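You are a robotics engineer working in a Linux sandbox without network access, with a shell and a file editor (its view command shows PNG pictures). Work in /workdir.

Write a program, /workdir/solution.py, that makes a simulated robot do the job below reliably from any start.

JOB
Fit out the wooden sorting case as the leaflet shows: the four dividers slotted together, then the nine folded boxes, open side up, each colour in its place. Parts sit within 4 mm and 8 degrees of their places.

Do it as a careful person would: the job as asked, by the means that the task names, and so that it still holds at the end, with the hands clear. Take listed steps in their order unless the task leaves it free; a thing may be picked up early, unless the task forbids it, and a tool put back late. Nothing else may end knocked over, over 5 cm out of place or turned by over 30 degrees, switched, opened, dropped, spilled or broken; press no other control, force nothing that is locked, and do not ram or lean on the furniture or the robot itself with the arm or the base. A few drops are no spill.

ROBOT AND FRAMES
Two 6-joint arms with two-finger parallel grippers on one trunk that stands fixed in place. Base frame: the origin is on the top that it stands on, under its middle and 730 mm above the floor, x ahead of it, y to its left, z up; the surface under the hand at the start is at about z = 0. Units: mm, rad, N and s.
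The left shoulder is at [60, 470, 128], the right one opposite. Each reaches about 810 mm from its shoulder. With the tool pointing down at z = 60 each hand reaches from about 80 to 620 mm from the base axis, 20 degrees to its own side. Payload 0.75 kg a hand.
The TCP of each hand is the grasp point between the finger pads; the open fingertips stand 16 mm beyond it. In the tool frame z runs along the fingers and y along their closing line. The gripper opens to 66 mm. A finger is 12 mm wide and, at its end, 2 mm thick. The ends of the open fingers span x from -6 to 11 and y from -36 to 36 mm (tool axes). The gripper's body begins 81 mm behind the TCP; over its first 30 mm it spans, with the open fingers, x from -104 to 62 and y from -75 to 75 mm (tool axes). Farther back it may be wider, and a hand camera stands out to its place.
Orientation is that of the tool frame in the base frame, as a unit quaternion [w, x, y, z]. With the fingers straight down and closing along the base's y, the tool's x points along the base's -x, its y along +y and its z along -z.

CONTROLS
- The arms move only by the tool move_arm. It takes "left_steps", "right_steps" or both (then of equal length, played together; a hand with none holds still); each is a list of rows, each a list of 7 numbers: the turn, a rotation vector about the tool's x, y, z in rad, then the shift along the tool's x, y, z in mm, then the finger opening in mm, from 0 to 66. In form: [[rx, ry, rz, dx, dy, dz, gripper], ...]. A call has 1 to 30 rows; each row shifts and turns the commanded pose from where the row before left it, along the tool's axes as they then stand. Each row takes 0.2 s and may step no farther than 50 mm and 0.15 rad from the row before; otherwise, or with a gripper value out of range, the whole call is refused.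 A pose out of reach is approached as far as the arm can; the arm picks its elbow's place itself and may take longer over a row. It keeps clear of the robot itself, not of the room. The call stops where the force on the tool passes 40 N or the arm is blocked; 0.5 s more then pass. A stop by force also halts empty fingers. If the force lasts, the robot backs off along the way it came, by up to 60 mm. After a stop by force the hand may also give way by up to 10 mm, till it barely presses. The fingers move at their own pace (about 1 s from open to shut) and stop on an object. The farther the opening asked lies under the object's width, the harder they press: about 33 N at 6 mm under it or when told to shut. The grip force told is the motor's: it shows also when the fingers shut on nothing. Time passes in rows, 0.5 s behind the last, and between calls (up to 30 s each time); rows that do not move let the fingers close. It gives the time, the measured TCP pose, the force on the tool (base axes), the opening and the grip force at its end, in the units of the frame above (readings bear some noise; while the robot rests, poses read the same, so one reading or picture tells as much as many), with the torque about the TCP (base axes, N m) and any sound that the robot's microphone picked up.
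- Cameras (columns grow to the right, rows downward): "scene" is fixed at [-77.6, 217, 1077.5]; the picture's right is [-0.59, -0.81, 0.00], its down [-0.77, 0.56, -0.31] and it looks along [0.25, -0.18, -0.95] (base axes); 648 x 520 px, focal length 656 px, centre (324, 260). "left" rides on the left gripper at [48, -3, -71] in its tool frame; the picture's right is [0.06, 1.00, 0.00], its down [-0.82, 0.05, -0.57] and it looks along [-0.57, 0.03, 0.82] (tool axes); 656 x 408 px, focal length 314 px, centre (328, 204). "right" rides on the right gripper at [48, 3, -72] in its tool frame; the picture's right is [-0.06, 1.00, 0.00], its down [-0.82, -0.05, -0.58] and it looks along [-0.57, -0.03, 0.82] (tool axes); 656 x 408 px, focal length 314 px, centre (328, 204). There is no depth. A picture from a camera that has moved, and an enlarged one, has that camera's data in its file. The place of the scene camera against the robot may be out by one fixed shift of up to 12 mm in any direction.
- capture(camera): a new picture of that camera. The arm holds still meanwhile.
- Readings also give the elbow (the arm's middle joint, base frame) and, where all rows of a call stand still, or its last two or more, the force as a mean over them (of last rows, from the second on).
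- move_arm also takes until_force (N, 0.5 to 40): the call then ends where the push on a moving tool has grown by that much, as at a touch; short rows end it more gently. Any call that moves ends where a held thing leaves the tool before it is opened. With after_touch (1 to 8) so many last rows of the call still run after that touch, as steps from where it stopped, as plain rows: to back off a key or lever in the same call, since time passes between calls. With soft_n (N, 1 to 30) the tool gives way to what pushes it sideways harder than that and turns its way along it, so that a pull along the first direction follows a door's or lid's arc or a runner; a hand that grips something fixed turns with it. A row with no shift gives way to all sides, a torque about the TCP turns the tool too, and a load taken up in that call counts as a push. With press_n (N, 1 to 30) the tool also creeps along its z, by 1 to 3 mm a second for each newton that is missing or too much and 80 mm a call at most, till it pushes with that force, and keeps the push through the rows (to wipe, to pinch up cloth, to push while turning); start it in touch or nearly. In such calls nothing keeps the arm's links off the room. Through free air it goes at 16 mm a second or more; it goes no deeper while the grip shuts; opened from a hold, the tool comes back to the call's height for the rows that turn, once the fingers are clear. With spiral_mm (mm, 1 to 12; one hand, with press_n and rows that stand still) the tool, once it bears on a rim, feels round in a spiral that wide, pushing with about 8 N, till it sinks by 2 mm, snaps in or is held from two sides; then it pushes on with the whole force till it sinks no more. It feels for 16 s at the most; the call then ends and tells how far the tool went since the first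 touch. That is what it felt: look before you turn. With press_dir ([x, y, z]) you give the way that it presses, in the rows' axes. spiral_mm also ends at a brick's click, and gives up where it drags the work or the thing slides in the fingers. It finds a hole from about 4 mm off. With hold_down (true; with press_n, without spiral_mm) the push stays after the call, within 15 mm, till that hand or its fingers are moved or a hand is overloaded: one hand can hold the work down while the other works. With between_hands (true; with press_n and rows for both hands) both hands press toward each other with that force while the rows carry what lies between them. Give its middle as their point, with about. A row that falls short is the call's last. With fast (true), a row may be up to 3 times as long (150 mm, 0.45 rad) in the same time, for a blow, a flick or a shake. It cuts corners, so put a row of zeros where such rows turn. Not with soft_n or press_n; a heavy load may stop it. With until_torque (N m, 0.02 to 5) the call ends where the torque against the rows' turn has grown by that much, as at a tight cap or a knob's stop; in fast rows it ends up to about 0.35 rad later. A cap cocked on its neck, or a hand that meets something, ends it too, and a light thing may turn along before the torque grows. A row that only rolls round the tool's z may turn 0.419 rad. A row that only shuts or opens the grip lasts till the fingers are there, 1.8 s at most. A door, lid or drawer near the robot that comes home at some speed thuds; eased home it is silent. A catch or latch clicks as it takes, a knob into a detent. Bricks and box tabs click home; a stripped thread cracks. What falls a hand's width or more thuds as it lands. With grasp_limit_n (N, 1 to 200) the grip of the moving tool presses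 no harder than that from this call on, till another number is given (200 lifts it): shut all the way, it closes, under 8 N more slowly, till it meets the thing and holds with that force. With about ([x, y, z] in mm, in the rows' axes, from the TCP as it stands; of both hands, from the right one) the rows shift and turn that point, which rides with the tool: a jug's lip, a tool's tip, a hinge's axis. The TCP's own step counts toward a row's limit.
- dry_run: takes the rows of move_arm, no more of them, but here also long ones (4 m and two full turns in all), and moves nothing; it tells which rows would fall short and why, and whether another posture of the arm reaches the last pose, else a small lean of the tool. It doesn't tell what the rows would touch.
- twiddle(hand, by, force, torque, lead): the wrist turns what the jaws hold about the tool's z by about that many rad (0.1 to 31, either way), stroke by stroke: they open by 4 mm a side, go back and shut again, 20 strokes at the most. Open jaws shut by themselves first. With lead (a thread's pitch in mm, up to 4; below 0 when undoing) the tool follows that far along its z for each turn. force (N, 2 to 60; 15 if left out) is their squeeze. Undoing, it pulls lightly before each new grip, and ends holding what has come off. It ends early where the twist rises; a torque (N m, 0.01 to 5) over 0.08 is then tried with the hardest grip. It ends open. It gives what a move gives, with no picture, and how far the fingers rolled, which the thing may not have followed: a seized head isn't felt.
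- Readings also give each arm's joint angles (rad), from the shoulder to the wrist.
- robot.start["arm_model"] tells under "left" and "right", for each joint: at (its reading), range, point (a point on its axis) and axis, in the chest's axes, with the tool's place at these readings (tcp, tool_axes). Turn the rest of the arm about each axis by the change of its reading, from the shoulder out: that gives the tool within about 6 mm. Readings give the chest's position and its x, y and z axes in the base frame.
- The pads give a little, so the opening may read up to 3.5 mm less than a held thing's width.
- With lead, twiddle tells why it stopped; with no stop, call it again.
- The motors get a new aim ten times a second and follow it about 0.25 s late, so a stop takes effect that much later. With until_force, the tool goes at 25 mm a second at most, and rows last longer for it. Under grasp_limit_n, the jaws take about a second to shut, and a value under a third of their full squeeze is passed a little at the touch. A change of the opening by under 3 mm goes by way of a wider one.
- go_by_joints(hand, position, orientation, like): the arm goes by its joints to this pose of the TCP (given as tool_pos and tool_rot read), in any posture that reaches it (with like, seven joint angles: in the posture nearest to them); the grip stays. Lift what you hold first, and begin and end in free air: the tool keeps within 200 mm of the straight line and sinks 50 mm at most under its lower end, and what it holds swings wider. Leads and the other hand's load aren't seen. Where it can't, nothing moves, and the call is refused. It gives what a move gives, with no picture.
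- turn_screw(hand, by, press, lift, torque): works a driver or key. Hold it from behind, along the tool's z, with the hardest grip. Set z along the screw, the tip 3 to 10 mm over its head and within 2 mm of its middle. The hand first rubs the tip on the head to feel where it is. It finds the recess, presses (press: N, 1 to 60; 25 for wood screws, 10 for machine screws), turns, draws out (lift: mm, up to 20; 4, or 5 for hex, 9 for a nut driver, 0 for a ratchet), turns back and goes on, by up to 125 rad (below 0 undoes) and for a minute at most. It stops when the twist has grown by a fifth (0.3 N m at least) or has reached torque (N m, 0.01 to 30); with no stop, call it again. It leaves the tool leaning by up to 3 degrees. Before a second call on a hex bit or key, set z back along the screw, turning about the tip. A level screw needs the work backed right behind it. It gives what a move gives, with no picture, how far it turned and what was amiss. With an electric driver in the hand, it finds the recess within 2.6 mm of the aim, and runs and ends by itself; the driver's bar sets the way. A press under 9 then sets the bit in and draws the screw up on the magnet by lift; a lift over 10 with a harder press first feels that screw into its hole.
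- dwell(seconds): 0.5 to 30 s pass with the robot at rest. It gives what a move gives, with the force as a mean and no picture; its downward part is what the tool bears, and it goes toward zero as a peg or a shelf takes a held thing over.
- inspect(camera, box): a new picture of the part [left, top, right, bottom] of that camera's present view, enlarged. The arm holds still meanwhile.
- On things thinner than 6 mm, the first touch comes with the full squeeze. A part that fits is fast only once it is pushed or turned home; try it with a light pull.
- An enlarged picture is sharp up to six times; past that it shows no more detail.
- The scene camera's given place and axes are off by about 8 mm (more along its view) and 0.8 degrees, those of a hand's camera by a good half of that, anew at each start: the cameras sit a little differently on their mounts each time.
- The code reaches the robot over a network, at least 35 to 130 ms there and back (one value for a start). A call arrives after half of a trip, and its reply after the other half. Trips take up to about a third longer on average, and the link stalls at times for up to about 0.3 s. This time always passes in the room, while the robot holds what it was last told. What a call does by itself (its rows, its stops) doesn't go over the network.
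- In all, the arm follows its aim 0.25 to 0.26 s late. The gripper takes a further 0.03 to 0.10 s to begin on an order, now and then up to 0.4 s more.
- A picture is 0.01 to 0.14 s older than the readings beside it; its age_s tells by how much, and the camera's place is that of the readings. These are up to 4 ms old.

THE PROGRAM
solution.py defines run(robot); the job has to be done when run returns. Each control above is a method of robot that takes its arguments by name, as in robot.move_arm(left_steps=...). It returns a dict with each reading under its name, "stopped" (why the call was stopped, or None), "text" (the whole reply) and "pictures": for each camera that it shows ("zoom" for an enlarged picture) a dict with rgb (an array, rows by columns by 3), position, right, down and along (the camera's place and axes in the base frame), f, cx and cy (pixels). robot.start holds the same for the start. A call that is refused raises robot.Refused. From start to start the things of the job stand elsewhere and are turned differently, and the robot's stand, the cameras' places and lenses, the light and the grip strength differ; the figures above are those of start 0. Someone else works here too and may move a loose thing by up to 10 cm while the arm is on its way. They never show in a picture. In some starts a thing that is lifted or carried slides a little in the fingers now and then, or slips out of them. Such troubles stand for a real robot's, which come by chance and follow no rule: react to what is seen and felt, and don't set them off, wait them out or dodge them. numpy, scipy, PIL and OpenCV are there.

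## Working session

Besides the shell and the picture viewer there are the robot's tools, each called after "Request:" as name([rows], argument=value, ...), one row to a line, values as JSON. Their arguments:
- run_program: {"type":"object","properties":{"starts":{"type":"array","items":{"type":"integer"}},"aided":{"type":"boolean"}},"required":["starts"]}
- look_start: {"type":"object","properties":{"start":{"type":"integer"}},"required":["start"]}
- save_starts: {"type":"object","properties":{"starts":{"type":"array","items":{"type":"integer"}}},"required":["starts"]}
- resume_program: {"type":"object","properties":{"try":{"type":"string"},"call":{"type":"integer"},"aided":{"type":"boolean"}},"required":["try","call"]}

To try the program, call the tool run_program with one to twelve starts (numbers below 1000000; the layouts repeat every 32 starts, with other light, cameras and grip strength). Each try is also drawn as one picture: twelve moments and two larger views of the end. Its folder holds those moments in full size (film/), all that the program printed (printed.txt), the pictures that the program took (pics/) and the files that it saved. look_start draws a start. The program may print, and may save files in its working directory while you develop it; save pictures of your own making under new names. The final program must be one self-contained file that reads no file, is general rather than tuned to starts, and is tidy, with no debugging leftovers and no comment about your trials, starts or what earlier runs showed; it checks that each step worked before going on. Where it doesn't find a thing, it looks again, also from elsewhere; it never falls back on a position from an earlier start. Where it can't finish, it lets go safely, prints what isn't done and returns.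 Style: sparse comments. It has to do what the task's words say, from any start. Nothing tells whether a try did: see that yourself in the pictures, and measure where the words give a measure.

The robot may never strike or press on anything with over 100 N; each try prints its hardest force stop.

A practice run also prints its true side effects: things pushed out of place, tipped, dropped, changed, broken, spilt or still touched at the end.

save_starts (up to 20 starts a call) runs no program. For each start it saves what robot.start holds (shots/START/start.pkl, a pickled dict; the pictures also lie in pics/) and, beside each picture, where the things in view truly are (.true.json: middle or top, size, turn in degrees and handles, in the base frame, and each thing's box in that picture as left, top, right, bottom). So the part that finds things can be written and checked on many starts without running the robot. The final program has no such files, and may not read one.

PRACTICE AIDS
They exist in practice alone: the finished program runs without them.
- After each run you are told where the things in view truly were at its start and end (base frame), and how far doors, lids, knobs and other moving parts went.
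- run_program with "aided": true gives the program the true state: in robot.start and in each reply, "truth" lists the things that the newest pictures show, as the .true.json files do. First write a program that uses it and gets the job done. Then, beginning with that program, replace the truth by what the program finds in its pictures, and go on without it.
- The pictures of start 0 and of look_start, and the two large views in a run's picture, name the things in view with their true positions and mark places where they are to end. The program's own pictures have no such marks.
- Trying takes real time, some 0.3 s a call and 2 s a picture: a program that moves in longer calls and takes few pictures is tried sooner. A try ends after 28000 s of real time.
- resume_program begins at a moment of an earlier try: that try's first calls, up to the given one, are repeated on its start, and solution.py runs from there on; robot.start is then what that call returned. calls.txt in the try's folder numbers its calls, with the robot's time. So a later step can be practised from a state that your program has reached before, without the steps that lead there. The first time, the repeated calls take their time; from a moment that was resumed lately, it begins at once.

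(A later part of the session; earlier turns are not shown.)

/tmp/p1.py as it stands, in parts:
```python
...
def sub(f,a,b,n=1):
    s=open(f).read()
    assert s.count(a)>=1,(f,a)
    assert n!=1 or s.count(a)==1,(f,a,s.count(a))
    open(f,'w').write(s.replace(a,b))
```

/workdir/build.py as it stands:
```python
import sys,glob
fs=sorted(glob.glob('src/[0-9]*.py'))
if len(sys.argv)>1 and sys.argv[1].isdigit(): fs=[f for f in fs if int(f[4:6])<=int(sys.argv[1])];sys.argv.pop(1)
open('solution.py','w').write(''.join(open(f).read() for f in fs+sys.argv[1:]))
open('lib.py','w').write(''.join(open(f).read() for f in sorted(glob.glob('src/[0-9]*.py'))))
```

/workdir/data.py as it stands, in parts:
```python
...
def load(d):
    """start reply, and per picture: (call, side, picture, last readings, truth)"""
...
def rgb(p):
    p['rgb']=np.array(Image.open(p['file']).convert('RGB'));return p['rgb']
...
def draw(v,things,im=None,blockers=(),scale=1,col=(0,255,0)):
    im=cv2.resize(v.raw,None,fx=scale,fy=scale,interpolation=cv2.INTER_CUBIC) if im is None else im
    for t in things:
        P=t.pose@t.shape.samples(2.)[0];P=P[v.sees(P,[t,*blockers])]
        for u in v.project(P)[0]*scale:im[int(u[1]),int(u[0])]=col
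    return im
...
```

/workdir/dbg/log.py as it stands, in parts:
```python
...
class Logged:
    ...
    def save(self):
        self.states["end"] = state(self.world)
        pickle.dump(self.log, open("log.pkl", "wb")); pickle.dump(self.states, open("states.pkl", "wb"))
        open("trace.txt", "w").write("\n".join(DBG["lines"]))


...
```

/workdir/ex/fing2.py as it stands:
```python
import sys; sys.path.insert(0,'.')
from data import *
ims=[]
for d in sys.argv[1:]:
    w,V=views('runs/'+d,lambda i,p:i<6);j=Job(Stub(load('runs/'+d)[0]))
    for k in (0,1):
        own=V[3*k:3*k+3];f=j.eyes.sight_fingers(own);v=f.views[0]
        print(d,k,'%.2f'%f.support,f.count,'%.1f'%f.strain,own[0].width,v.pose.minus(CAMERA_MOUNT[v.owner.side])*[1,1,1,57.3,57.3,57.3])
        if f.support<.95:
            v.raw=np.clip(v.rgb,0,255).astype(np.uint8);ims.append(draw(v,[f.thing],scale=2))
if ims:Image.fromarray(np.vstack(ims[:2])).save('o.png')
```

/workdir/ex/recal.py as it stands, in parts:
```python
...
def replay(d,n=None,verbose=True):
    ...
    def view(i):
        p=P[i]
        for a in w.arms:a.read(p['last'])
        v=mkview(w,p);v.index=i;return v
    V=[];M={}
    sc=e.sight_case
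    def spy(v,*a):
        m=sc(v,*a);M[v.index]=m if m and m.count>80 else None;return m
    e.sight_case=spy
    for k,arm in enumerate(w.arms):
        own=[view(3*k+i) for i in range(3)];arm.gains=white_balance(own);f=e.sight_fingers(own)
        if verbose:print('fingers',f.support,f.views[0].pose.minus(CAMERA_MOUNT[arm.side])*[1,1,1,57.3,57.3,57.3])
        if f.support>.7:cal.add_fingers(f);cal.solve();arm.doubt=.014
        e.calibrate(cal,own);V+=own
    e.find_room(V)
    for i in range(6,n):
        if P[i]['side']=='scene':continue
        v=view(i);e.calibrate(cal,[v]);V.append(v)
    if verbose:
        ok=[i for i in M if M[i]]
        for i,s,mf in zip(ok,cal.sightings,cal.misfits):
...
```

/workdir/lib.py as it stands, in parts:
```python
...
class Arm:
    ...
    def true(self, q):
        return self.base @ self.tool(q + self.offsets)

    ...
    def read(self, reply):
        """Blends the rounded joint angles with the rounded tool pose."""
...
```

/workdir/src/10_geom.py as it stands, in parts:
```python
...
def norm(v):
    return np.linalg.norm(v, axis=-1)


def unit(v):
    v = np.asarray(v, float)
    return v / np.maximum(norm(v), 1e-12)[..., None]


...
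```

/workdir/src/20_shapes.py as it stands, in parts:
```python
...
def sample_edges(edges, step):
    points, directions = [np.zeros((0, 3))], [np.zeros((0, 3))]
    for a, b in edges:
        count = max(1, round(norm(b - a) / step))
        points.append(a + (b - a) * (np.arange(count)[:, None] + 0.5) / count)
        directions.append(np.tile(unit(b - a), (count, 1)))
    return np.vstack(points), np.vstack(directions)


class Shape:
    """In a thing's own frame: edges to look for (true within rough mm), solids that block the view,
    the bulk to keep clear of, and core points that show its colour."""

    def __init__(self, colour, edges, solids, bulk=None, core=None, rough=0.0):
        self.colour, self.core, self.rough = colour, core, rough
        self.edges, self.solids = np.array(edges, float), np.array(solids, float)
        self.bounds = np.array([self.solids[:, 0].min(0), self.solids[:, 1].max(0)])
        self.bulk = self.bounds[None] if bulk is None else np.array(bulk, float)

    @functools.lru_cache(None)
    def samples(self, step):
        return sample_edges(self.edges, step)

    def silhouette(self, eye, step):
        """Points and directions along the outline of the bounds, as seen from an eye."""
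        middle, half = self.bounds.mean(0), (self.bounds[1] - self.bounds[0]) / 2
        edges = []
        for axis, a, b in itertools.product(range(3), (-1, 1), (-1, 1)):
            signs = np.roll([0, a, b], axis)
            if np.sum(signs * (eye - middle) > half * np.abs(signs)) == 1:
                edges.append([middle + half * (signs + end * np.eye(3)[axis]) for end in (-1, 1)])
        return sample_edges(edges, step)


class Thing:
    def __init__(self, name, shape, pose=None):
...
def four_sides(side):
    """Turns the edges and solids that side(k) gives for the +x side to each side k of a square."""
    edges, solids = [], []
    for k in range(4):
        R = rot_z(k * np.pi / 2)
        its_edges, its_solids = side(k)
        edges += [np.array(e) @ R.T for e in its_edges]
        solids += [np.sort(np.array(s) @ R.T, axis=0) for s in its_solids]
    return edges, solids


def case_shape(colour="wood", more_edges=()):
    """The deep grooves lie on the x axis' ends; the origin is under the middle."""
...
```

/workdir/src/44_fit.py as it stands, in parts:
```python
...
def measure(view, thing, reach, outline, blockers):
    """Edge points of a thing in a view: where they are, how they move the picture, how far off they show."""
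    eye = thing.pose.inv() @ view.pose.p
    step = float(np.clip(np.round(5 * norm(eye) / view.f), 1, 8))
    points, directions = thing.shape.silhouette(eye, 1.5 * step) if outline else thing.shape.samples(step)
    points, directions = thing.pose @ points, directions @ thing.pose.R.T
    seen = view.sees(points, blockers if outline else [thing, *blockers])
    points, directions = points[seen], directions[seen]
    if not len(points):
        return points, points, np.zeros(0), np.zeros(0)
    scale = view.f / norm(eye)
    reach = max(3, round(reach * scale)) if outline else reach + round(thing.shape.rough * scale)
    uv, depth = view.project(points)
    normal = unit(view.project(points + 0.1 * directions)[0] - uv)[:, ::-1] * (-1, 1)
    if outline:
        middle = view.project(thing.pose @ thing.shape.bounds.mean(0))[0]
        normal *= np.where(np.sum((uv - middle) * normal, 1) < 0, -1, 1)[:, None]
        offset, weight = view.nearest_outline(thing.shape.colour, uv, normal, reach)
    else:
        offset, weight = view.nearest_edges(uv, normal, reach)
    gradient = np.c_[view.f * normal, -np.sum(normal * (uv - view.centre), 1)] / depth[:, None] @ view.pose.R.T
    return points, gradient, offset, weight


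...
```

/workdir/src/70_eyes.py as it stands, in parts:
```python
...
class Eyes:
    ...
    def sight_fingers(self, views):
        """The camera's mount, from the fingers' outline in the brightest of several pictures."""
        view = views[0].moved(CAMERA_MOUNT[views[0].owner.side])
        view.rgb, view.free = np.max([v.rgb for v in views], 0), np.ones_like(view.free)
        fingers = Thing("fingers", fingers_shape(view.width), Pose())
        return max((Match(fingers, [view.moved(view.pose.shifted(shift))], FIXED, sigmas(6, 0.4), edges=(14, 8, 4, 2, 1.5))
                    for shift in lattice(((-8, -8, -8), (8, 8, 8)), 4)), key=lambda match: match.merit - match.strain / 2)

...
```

View /workdir/o.png

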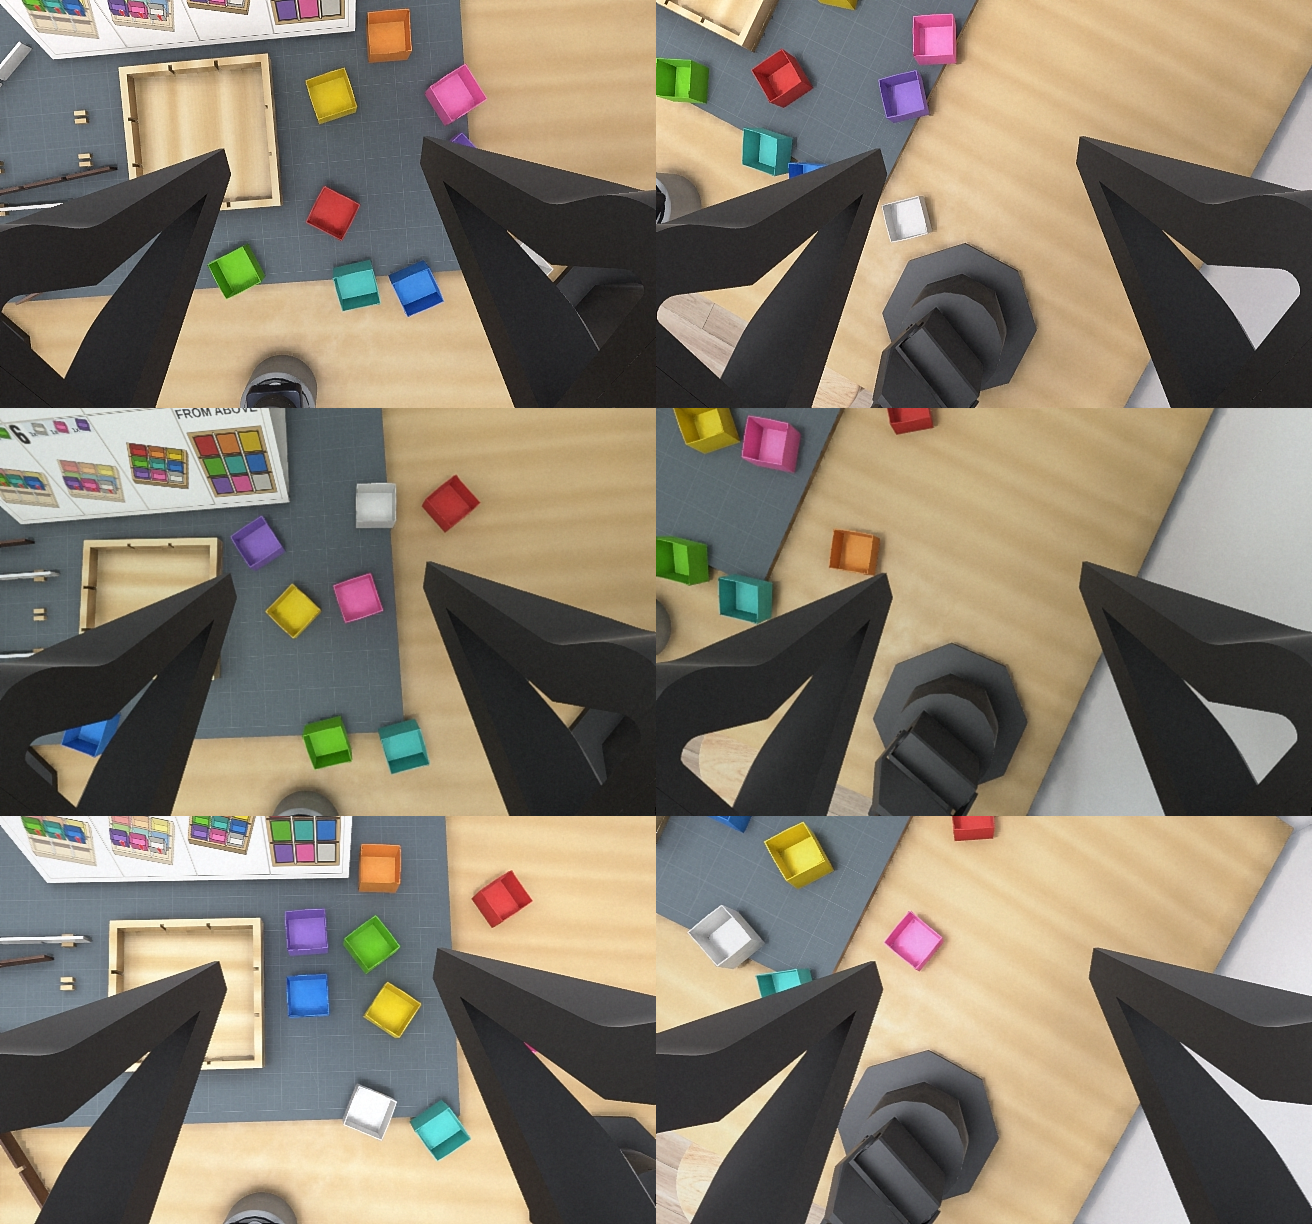

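```bash
cd /workdir && cat /tmp/p1.py; cat > /tmp/e1.py <<'E'
exec(open('/tmp/p1.py').read())
sub('src/20_shapes.py','''    points, directions = [np.zeros((0, 3))], [np.zeros((0, 3))]
    for a, b in edges:
        count = max(1, round(norm(b - a) / step))
        points.append(a + (b - a) * (np.arange(count)[:, None] + 0.5) / count)
        directions.append(np.tile(unit(b - a), (count, 1)))
    return np.vstack(points), np.vstack(directions)
''','''    """Evenly spaced points along some edges, with the edges' directions there."""
    starts, ends = np.reshape(edges, (-1, 2, 3)).swapaxes(0, 1)
    counts = np.maximum(np.round(norm(ends - starts) / step), 1).astype(int)
    edge = np.repeat(np.arange(len(counts)), counts)
    share = (np.cumsum(counts)[edge] - np.arange(len(edge)) - 0.5) / counts[edge]
    return starts[edge] + (ends - starts)[edge] * share[:, None], unit(ends - starts)[edge]
''')
sub('src/20_shapes.py','''    @functools.lru_cache(None)
    def samples(self, step):
        return sample_edges(self.edges, step)

    def silhouette(self, eye, step):
        """Points and directions along the outline of the bounds, as seen from an eye."""''','''    def silhouette(self, eye):
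        """The edges along the outline of the bounds, as seen from an eye."""''')
sub('src/20_shapes.py','''        return sample_edges(edges, step)


class Thing''','''        return edges


class Thing''')
sub('src/44_fit.py','''    step = float(np.clip(np.round(5 * norm(eye) / view.f), 1, 8))
    points, directions = thing.shape.silhouette(eye, 1.5 * step) if outline else thing.shape.samples(step)
''','''    scale = view.f / norm(eye)
    edges, spacing = (thing.shape.silhouette(eye), 1.5) if outline else (thing.shape.edges, 1)
    points, directions = sample_edges(edges, spacing * np.clip(5 / scale, 1, 8))
''')
sub('src/44_fit.py','''    scale = view.f / norm(eye)
    reach = max(3''','''    reach = max(3''')
sub('data.py','t.shape.samples(2.)[0]','sample_edges(t.shape.edges,2.)[0]')
sub('ex/recal.py','f.support>.7','f.support>.88')
E
python /tmp/e1.py && python build.py dbg/log.py && python ex/fing2.py $(ls runs | grep 017_) && python ex/recal.py 017_start10 017_start29
```

```text
import re
def sub(f,a,b,n=1):
    s=open(f).read()
    assert s.count(a)>=1,(f,a)
    assert n!=1 or s.count(a)==1,(f,a,s.count(a))
    open(f,'w').write(s.replace(a,b))
017_start10 0 0.98 106 1.1 66.0 [-0.28 -0.09 -1.29  0.12 -0.35 -0.18]
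017_start10 1 1.00 98 0.7 66.0 [ 3.26  1.63 -8.54  0.07  0.17  0.25]
017_start11 0 0.98 112 0.6 66.0 [-2.35  0.56  2.61 -0.18 -0.07 -0.1 ]
017_start11 1 0.97 100 0.6 66.0 [ 1.24 -0.33 -5.71  0.25  0.1  -0.1 ]
017_start16 0 0.99 110 1.8 66.0 [-3.33  3.63  1.1  -0.22 -0.44 -0.16]
017_start16 1 0.99 104 2.6 66.0 [ 3.48  0.79 -1.48  0.23  0.09 -0.58]
017_start2 0 0.99 104 2.7 65.9 [ 4.47 -1.39  1.64 -0.16 -0.58 -0.24]
017_start2 1 0.99 108 1.0 65.9 [-0.73  0.13 -0.58  0.19 -0.21  0.29]
017_start23 0 0.99 100 0.9 66.0 [ 5.01  0.57 -5.3  -0.15 -0.3  -0.12]
017_start23 1 0.99 104 0.7 66.0 [ 2.61 -5.07 -2.23  0.14  0.23  0.1 ]
017_start25 0 0.98 108 1.9 66.0 [-1.16  2.93 -1.13 -0.24  0.08 -0.44]
017_start25 1 0.98 104 2.2 66.0 [-0.29  3.14 -3.65  0.56 -0.04 -0.16]
017_start29 0 0.97 122 0.9 66.0 [-8.06 -1.2   6.8  -0.15  0.17 -0.28]
017_start29 1 0.99 96 0.8 66.0 [ 8.59  0.63 -6.78  0.16  0.19  0.25]
017_start4 0 0.98 106 1.0 65.9 [ 0.72 -1.24 -0.53  0.09 -0.36 -0.09]
017_start4 1 0.99 112 1.0 65.9 [-5.41 -5.25  0.89  0.04 -0.27  0.25]
017_start6 0 0.98 102 1.2 66.0 [ 5.19 -0.92 -2.64 -0.19  0.35 -0.13]
017_start6 1 0.99 112 2.4 66.0 [-0.73 -0.35  4.41  0.29 -0.52  0.16]
017_start7 0 0.99 112 0.4 66.0 [-3.59 -1.65  4.14 -0.22 -0.01 -0.03]
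017_start7 1 0.99 102 3.1 66.0 [ 3.92 -0.39 -3.23  0.35 -0.5   0.34]
017_start8 0 0.99 112 1.8 66.0 [-1.22 -0.41  5.29 -0.47 -0.01 -0.23]
017_start8 1 0.99 108 3.3 66.0 [-2.15 -2.3  -1.9  -0.42  0.14  0.53]
017_start9 0 0.99 108 2.2 66.0 [-1.19  0.24  0.38 -0.38 -0.12 -0.42]
017_start9 1 0.99 126 1.2 66.0 [-9.28  3.89  9.42  0.41 -0.02 -0.1 ]
017_start10
fingers 0.9796920472765079 [-0.28 -0.09 -1.29  0.12 -0.35 -0.18]
fingers 0.995902310521718 [ 3.26  1.63 -8.54  0.07  0.17  0.25]
0 left s0.95 n266 misfit 2 [-0.83 -0.54 -0.55  0.09 -0.11  0.02] q [-1.32  0.19  1.02  0.6   1.73  1.98]
2 left s0.83 n141 misfit 15 [ 5.84 -1.72  2.61  0.24  0.7  -0.12] q [ 0.41 -0.82  1.9  -0.48  1.65 -2.35]
3 right s0.88 n196 misfit 2 [-0.06  0.15 -0.45  0.   -0.02 -0.06] q [ 1.32  0.19  1.02 -0.6   1.73 -1.98]
5 right s0.85 n84 misfit 16 [10.97  3.8  -0.15 -0.15  1.26  0.19] q [-0.4  -0.82  1.9   0.48  1.65  2.35]
6 right s0.85 n267 misfit 1 [-0.16  0.3   0.16 -0.01 -0.01 -0.  ] q [0.65 0.4  1.31 0.74 1.24 0.84]
7 right s0.97 n233 misfit 2 [-0.04 -0.39  0.4   0.02  0.02 -0.  ] q [ 1.41  0.62  0.81 -0.54  1.57 -0.22]
8 right s0.97 n266 misfit 1 [ 0.18 -0.15 -0.06  0.04  0.02  0.05] q [ 1.25  0.5   0.92 -0.24  1.45  0.64]
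9 right s0.90 n293 misfit 1 [ 0.05 -0.04 -0.3  -0.01  0.02 -0.01] q [0.59 0.53 1.16 0.84 1.29 1.95]
10 right s0.94 n305 misfit 2 [-0.21 -0.33  0.23  0.03 -0.09 -0.  ] q [0.72 0.47 1.39 0.78 0.98 2.46]
11 left s0.92 n279 misfit 1 [-0.07  0.26  0.05  0.01 -0.    0.02] q [-0.31  0.16  1.65 -0.8   1.44 -0.54]
12 left s0.96 n222 misfit 1 [ 0.1   0.12 -0.23 -0.01 -0.03  0.01] q [-1.23  0.2   1.35  0.3   1.5  -1.2 ]
13 left s0.96 n234 misfit 2 [-0.11 -0.25  0.39 -0.   -0.01 -0.  ] q [-1.34  0.3   1.29  0.49  1.47 -2.82]
14 left s0.96 n259 misfit 1 [-0.05 -0.02  0.05 -0.04  0.02  0.02] q [-1.27  0.39  1.1   0.36  1.61 -2.21]
15 left s0.96 n238 misfit 2 [ 0.29  0.31  0.45 -0.01  0.1  -0.07] q [-1.34  0.42  1.11  0.5   1.76 -0.26]
missing [1, 4]
base [-0.16  0.18  1.37] [ 0.18  0.06 -0.  ] joints [-0.73 -0.2   0.32  0.69 -1.19  0.  ] mount [-0.22  0.33 -1.36] [ 0.31 -0.34 -0.09]
base [ 0.16 -0.18  0.15] [ 0.15  0.18 -0.  ] joints [-0.93 -0.24  0.09  1.35  1.62  0.54] mount [ 3.23  1.32 -8.59] [-0.12  0.21  0.16]
017_start29
fingers 0.9744096634677603 [-8.06 -1.2   6.8  -0.15  0.17 -0.28]
fingers 0.9907416438334257 [ 8.59  0.63 -6.78  0.16  0.19  0.25]
0 left s0.91 n221 misfit 1 [-0.56  0.25 -0.41 -0.02 -0.11  0.02] q [-1.32  0.19  1.02  0.59  1.73  1.98]
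1 left s0.84 n182 misfit 41 [ 18.47 -13.87   4.58   1.96   2.49  -0.14] q [-0.93 -0.34  1.62  0.61  1.74  1.83]
2 left s0.91 n192 misfit 10 [ 3.43 -1.49  1.82  0.19  0.38 -0.08] q [ 0.41 -0.82  1.9  -0.48  1.65 -2.35]
3 right s0.88 n107 misfit 4 [ 1.32  0.03 -1.38  0.12  0.09  0.07] q [ 1.32  0.2   1.   -0.59  1.73 -1.98]
6 right s0.93 n269 misfit 1 [ 0.3   0.12 -0.3   0.03  0.03 -0.01] q [0.77 0.74 0.8  0.86 1.28 2.2 ]
7 right s0.93 n270 misfit 2 [ 0.11  0.37  0.44 -0.07  0.05 -0.05] q [ 1.3   0.64  0.73 -0.08  1.28  1.65]
8 right s0.86 n277 misfit 0 [-0.06  0.11 -0.    0.01  0.   -0.  ] q [0.82 0.63 0.92 0.78 1.25 1.07]
9 right s0.93 n260 misfit 2 [-0.17 -0.23  0.1   0.    0.05 -0.03] q [ 1.36  0.75  0.54 -0.31  1.49 -0.8 ]
10 right s0.96 n276 misfit 2 [ 0.25 -0.23  0.31 -0.05  0.02  0.03] q [ 1.37  0.71  0.89 -0.45  1.11 -1.12]
11 right s0.88 n311 misfit 1 [-0.22 -0.    0.15 -0.03 -0.08  0.02] q [ 0.89  0.6   0.92  0.54  1.13 -2.88]
12 left s0.94 n255 misfit 3 [-0.24 -0.22  0.85  0.13  0.01  0.01] q [-0.1  -0.03  1.79 -0.59  1.62  0.  ]
13 left s0.94 n305 misfit 2 [-0.4   0.19 -0.18 -0.05 -0.03 -0.01] q [-0.04  0.24  1.58 -0.75  1.76 -1.09]
14 left s0.94 n239 misfit 1 [-0.22 -0.1  -0.23 -0.01 -0.06 -0.05] q [-1.28  0.21  1.35  0.35  1.78 -1.3 ]
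15 left s0.96 n279 misfit 1 [ 0.23  0.34  0.39 -0.06  0.07 -0.01] q [-1.37  0.4   1.19  0.52  1.99 -0.33]
missing [4, 5]
base [ 0.2  -0.86  0.36] [ 0.02 -0.15  0.  ] joints [ 0.54 -0.1   0.26 -1.13  0.53  5.41] mount [-8.   -0.96  6.79] [-0.    0.26 -0.23]
base [-0.2   0.86  1.31] [-0.38  0.15  0.  ] joints [ 1.61 -0.07 -0.31 -4.31  0.11  3.26] mount [ 8.66  0.3  -6.85] [-0.07  0.23  0.11]
```

```bash
cd /workdir && sed -i 's/for shift in lattice(((-8, -8, -8), (8, 8, 8)), 4))/for shift in lattice(((-12, -12, -12), (12, 12, 12)), 6))/' src/70_eyes.py && python build.py dbg/log.py && python ex/fing2.py $(ls runs | grep 017_) | awk '{print $3}' | tr '\n' ' '
```

```text
0.98 1.00 0.98 0.97 0.99 0.99 0.99 0.99 0.99 0.99 0.98 0.98 0.97 0.99 0.98 0.99 0.98 0.99 0.99 0.99 0.99 0.99 0.99 0.99 
```

Request:
run_program(starts=[2,11,25,10])

```text
start 2: the program ran to its end; ended at 884 s after 519 calls; force stops 0; side effects: none; picture: runs/018_start2/film.png
truly, at the start (base frame, mm): wooden sorting case middle [317.0, 106.0, 20.0], turned -87.0 degrees; dark divider middle [109.0, 330.0, 15.0], turned 32.0 degrees; dark divider middle [347.0, 393.0, 17.0], turned 99.0 degrees; white divider middle [248.0, 390.0, 17.0], turned -82.0 degrees; white divider middle [385.0, 342.0, 17.0], turned -87.0 degrees; red card cell middle [465.0, -327.0, 14.0], turned -55.0 degrees; orange card cell middle [499.0, -150.0, 23.0], turned 180.0 degrees; yellow card cell middle [302.0, -169.0, 23.0], turned -122.0 degrees; green card cell middle [390.0, -140.0, 23.0], turned 128.0 degrees; teal card cell middle [143.0, -236.0, 20.0], turned 38.0 degrees; blue card cell middle [318.0, -57.0, 23.0], turned -85.0 degrees; purple card cell middle [406.0, -52.0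, 23.0], turned -84.0 degrees; pink card cell middle [280.0, -343.0, 14.0], turned -10.0 degrees; white card cell middle [167.0, -141.0, 23.0], turned 159.0 degrees; sorting case board middle [410.0, 98.0, 8.0], turned -87.0 degrees; sorting case leaflet middle [576.0, 106.0, 142.0], turned -87.0 degrees
truly, at the end (base frame, mm): wooden sorting case middle [317.0, 106.0, 20.0], turned -87.0 degrees; dark divider middle [286.0, 104.0, 23.0], turned 93.0 degrees; dark divider middle [348.0, 107.0, 23.0], turned 93.0 degrees; white divider middle [318.0, 75.0, 23.0], turned 3.0 degrees; white divider middle [315.0, 136.0, 23.0], turned -177.0 degrees; red card cell middle [374.0, 169.0, 29.0], turned -87.0 degrees; orange card cell middle [378.0, 109.0, 29.0], turned -177.0 degrees; yellow card cell middle [383.0, 47.0, 29.0], turned -177.0 degrees; green card cell middle [313.0, 167.0, 29.0], turned 92.0 degrees; teal card cell middle [316.0, 106.0, 29.0], turned 2.0 degrees; blue card cell middle [322.0, 43.0, 29.0], turned -88.0 degrees; purple card cell middle [252.0, 162.0, 29.0], turned 3.0 degrees; pink card cell middle [255.0, 103.0, 29.0], turned -87.0 degrees; white card cell middle [258.0, 41.0, 29.0], turned -177.0 degrees
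Trying again: the dark divider did not slide in.
Trying again: the white box is not seen to sit in its cell.
All parts are in place.
time 883.7 cpu 68

start 11: the program ran to its end; ended at 589 s after 361 calls; force stops 0; side effects: none; picture: runs/018_start11/film.png
truly, at the start (base frame, mm): wooden sorting case middle [249.0, 32.0, 20.0], turned -13.0 degrees; dark divider middle [147.0, 303.0, 17.0], turned -107.0 degrees; dark divider middle [15.0, 245.0, 8.0], turned -91.0 degrees; white divider middle [239.0, 265.0, 17.0], turned -90.0 degrees; white divider middle [417.0, 335.0, 17.0], turned 99.0 degrees; red card cell middle [308.0, -428.0, 14.0], turned -48.0 degrees; orange card cell middle [388.0, -296.0, 23.0], turned 69.0 degrees; yellow card cell middle [292.0, -210.0, 23.0], turned -161.0 degrees; green card cell middle [407.0, -417.0, 14.0], turned -133.0 degrees; teal card cell middle [209.0, -223.0, 23.0], turned 18.0 degrees; blue card cell middle [272.0, -130.0, 23.0], turned -88.0 degrees; purple card cell middle [375.0, -189.0, 23.0], turned 24.0 degrees; pink card cell middle [80.0, -293.0, 19.0], turned -102.0 degrees; white card cell middle [190.0, -312.0, 23.0], turned -83.0 degrees; sorting case board middle [372.0, 20.0, 8.0], turned -90.0 degrees; sorting case leaflet middle [538.0, 20.0, 142.0], turned -90.0 degrees
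truly, at the end (base frame, mm): wooden sorting case middle [249.0, 32.0, 20.0], turned -14.0 degrees; dark divider middle [256.0, 62.0, 23.0], turned 166.0 degrees; dark divider middle [242.0, 2.0, 23.0], turned -14.0 degrees; white divider middle [219.0, 39.0, 23.0], turned -104.0 degrees; white divider middle [279.0, 24.0, 23.0], turned 76.0 degrees; red card cell middle [203.0, 106.0, 29.0], turned -103.0 degrees; orange card cell middle [263.0, 90.0, 29.0], turned 77.0 degrees; yellow card cell middle [325.0, 77.0, 29.0], turned 167.0 degrees; green card cell middle [188.0, 46.0, 29.0], turned -103.0 degrees; teal card cell middle [249.0, 31.0, 29.0], turned -13.0 degrees; blue card cell middle [308.0, 17.0, 29.0], turned -103.0 degrees; purple card cell middle [175.0, -13.0, 29.0], turned -13.0 degrees; pink card cell middle [234.0, -28.0, 29.0], turned -104.0 degrees; white card cell middle [295.0, -42.0, 29.0], turned -103.0 degrees
All parts are in place.
time 588.6 cpu 53

start 25: the program ran to its end; ended at 671 s after 402 calls; force stops 0; side effects: none; picture: runs/018_start25/film.png
truly, at the start (base frame, mm): wooden sorting case middle [241.0, 186.0, 20.0], turned 174.0 degrees; dark divider middle [202.0, 520.0, 17.0], turned 101.0 degrees; dark divider middle [324.0, 477.0, 17.0], turned 77.0 degrees; white divider middle [284.0, 428.0, 17.0], turned -89.0 degrees; white divider middle [434.0, 453.0, 17.0], turned -88.0 degrees; red card cell middle [136.0, -100.0, 19.0], turned 171.0 degrees; orange card cell middle [273.0, -252.0, 14.0], turned -167.0 degrees; yellow card cell middle [234.0, 33.0, 23.0], turned -87.0 degrees; green card cell middle [480.0, -144.0, 23.0], turned -145.0 degrees; teal card cell middle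 [179.0, -250.0, 14.0], turned -111.0 degrees; blue card cell middle [331.0, -48.0, 23.0], turned -111.0 degrees; purple card cell middle [432.0, 1.0, 23.0], turned -131.0 degrees; pink card cell middle [448.0, -228.0, 14.0], turned -83.0 degrees; white card cell middle [148.0, 26.0, 21.0], turned -84.0 degrees; sorting case board middle [419.0, 185.0, 8.0], turned -89.0 degrees; sorting case leaflet middle [585.0, 187.0, 142.0], turned -89.0 degrees
truly, at the end (base frame, mm): wooden sorting case middle [241.0, 186.0, 20.0], turned 174.0 degrees; dark divider middle [245.0, 216.0, 23.0], turned -6.0 degrees; dark divider middle [238.0, 155.0, 23.0], turned -6.0 degrees; white divider middle [272.0, 183.0, 23.0], turned -96.0 degrees; white divider middle [210.0, 189.0, 23.0], turned -96.0 degrees; red card cell middle [186.0, 252.0, 29.0], turned 84.0 degrees; orange card cell middle [248.0, 247.0, 29.0], turned 174.0 degrees; yellow card cell middle [309.0, 242.0, 29.0], turned -95.0 degrees; green card cell middle [180.0, 192.0, 29.0], turned 175.0 degrees; teal card cell middle [241.0, 185.0, 29.0], turned -95.0 degrees; blue card cell middle [301.0, 178.0, 29.0], turned -96.0 degrees; purple card cell middle [173.0, 131.0, 29.0], turned -96.0 degrees; pink card cell middle [236.0, 125.0, 29.0], turned -96.0 degrees; white card cell middle [296.0, 118.0, 29.0], turned -5.0 degrees; sorting case board middle [419.0, 185.0, 8.0], turned -89.0 degrees; sorting case leaflet middle [585.0, 187.0, 142.0], turned -89.0 degrees
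All parts are in place.
time 670.8 cpu 63

start 10: the program ran to its end; ended at 794 s after 440 calls; force stops 0; side effects: none; picture: runs/018_start10/film.png
truly, at the start (base frame, mm): wooden sorting case middle [367.0, 76.0, 20.0], turned 0.0 degrees; dark divider middle [197.0, 270.0, 17.0], turned -67.0 degrees; dark divider middle [324.0, 302.0, 17.0], turned -83.0 degrees; white divider middle [291.0, 313.0, 17.0], turned -90.0 degrees; white divider middle [451.0, 380.0, 17.0], turned 133.0 degrees; red card cell middle [251.0, -93.0, 23.0], turned 148.0 degrees; orange card cell middle [478.0, -184.0, 23.0], turned -91.0 degrees; yellow card cell middle [406.0, -103.0, 23.0], turned -167.0 degrees; green card cell middle [182.0, 44.0, 23.0], turned 23.0 degrees; teal card cell middle [149.0, -117.0, 21.0], turned -170.0 degrees; blue card cell middle [139.0, -197.0, 20.0], turned 111.0 degrees; purple card cell middle [305.0, -263.0, 23.0], turned -51.0 degrees; pink card cell middle [393.0, -266.0, 23.0], turned -62.0 degrees; white card cell middle [156.0, -340.0, 14.0], turned 41.0 degrees; sorting case board middle [424.0, 68.0, 8.0], turned -90.0 degrees; sorting case leaflet middle [590.0, 68.0, 142.0], turned -90.0 degrees
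truly, at the end (base frame, mm): wooden sorting case middle [367.0, 76.0, 20.0], turned 0.0 degrees; dark divider middle [366.0, 107.0, 23.0], turned 0.0 degrees; dark divider middle [366.0, 46.0, 23.0], turned 0.0 degrees; white divider middle [336.0, 76.0, 23.0], turned -90.0 degrees; white divider middle [397.0, 76.0, 23.0], turned 90.0 degrees; red card cell middle [305.0, 137.0, 29.0], turned 180.0 degrees; orange card cell middle [367.0, 137.0, 29.0], turned 90.0 degrees; yellow card cell middle [426.0, 137.0, 29.0], turned 180.0 degrees; green card cell middle [303.0, 75.0, 29.0], turned 0.0 degrees; teal card cell middle [366.0, 76.0, 29.0], turned -180.0 degrees; blue card cell middle [428.0, 75.0, 29.0], turned 180.0 degrees; purple card cell middle [304.0, 15.0, 29.0], turned -90.0 degrees; pink card cell middle [366.0, 14.0, 29.0], turned -90.0 degrees; white card cell middle [429.0, 13.0, 29.0], turned -90.0 degrees
Trying again: the red box is not seen to sit in its cell.
All parts are in place.
time 794.2 cpu 66
```

```bash
cd /workdir; ls runs/018_start10 runs/018_start10/film
```

```text
runs/018_start10:
calls.txt
film
film.png
log.pkl
pics
printed.txt
solution.py
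states.pkl
trace.txt

runs/018_start10/film:
00_0s.png
01_34s.png
02_71s.png
03_116s.png
04_153s.png
05_195s.png
06_259s.png
07_326s.png
08_406s.png
09_504s.png
10_656s.png
11_794s.png
```

View /workdir/runs/018_start10/film.png

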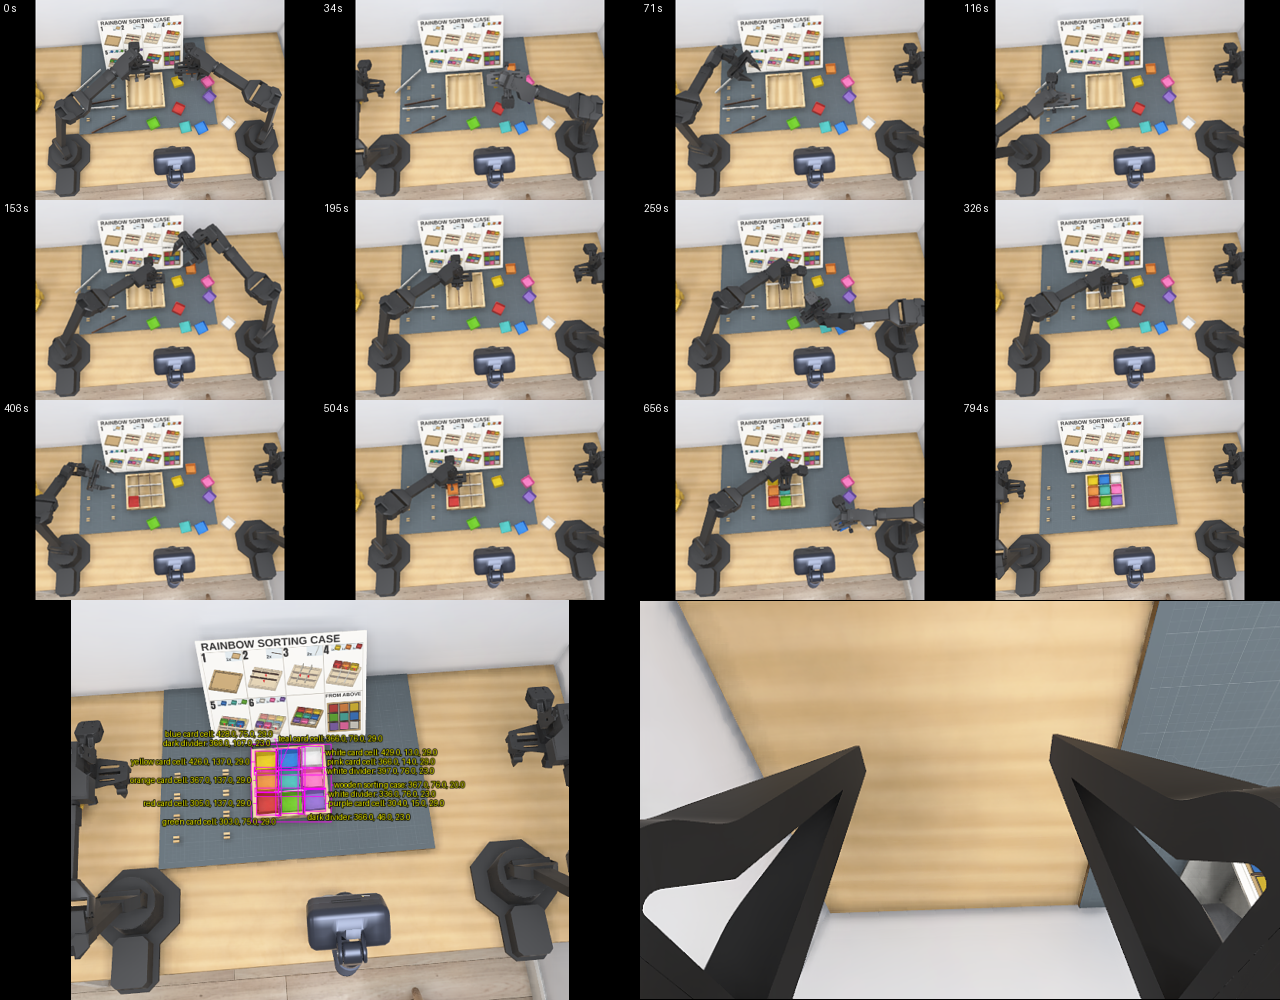

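```bash
cd /workdir && python - <<'E'
import json
o=[]
for s in range(32):
    T=json.load(open(f'shots/{s}/pics/000_scene.true.json'))
    T=T if isinstance(T,list) else T.get('things',T)
    c=[t for t in T if t['name']=='wooden sorting case']
    o.append((s,c and round(c[0]['yaw'])))
print(o); print(c)
E
ls v pics | head -40; ls runs | head -30
```

```text
[(0, -90), (1, -89), (2, -87), (3, -5), (4, -90), (5, -4), (6, -90), (7, -88), (8, -91), (9, 173), (10, 0), (11, -13), (12, -90), (13, -90), (14, -92), (15, -88), (16, -89), (17, -89), (18, -90), (19, -94), (20, -90), (21, -179), (22, -90), (23, -92), (24, 91), (25, 174), (26, -90), (27, -90), (28, -92), (29, -96), (30, -89), (31, -90)]
[{'name': 'wooden sorting case', 'centre': [280.0, -18.0, 20.0], 'size': [200.0, 200.0, 22.0], 'yaw': -90.0, 'tilt': 0, 'foot_top_z': [9.0, 31.0], 'box': [301, 253, 379, 326]}]
pics:

v:
a.png
b.png
c.png
scene0.png
scene12.png
scene18.png
scene24.png
scene30.png
scene6.png
002_start1
004_start0
005_start0
006_start0
007_start0
008_start1
009_start2
009_start3
010_start0
010_start3
011_start0
011_start16
011_start3
011_start7
012_start0
012_start5
013_start0
014_start0
014_start5
015_start0
015_start3
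015_start5
016_start0
016_start2
016_start3
016_start5
017_start10
017_start11
017_start16
017_start2
```

```bash
cd /workdir && cat > /tmp/t3.py <<'E'
import sys; sys.path.insert(0,'.')
from data import *
ims=[]
for d in ['018_start10','018_start25','018_start2']:
    st,P=load('runs/'+d);row=[]
    z=[i for i,p in enumerate(P) if p['pic']['f']!=313.9 and abs(p['pic']['f']-313.9)>1]
    print(d,[(i,P[i]['side']) for i in z[:10]])
    sel=[z[1]]+[i for i in z if P[i]['side']!='scene'][0:3:2]
    for i in sel:
        im=rgb(P[i]['pic']);s=420/max(im.shape[:2]);im=cv2.resize(im,None,fx=s,fy=s,interpolation=cv2.INTER_AREA)
        c=np.zeros((420,420,3),np.uint8);c[:im.shape[0],:im.shape[1]]=im[:420,:420];row.append(c)
    ims.append(np.hstack(row))
Image.fromarray(np.vstack(ims)).save('o.png')
E
python /tmp/t3.py
```

```text
018_start10 [(16, 'scene'), (17, 'scene'), (21, 'right'), (22, 'scene'), (23, 'right'), (24, 'scene'), (25, 'right'), (26, 'scene'), (27, 'right'), (28, 'scene')]
018_start25 [(16, 'scene'), (17, 'scene'), (21, 'right'), (22, 'scene'), (23, 'right'), (24, 'scene'), (25, 'right'), (26, 'scene'), (27, 'right'), (28, 'scene')]
018_start2 [(16, 'scene'), (17, 'scene'), (21, 'right'), (22, 'scene'), (23, 'right'), (24, 'scene'), (25, 'right'), (26, 'scene'), (27, 'right'), (28, 'scene')]
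```

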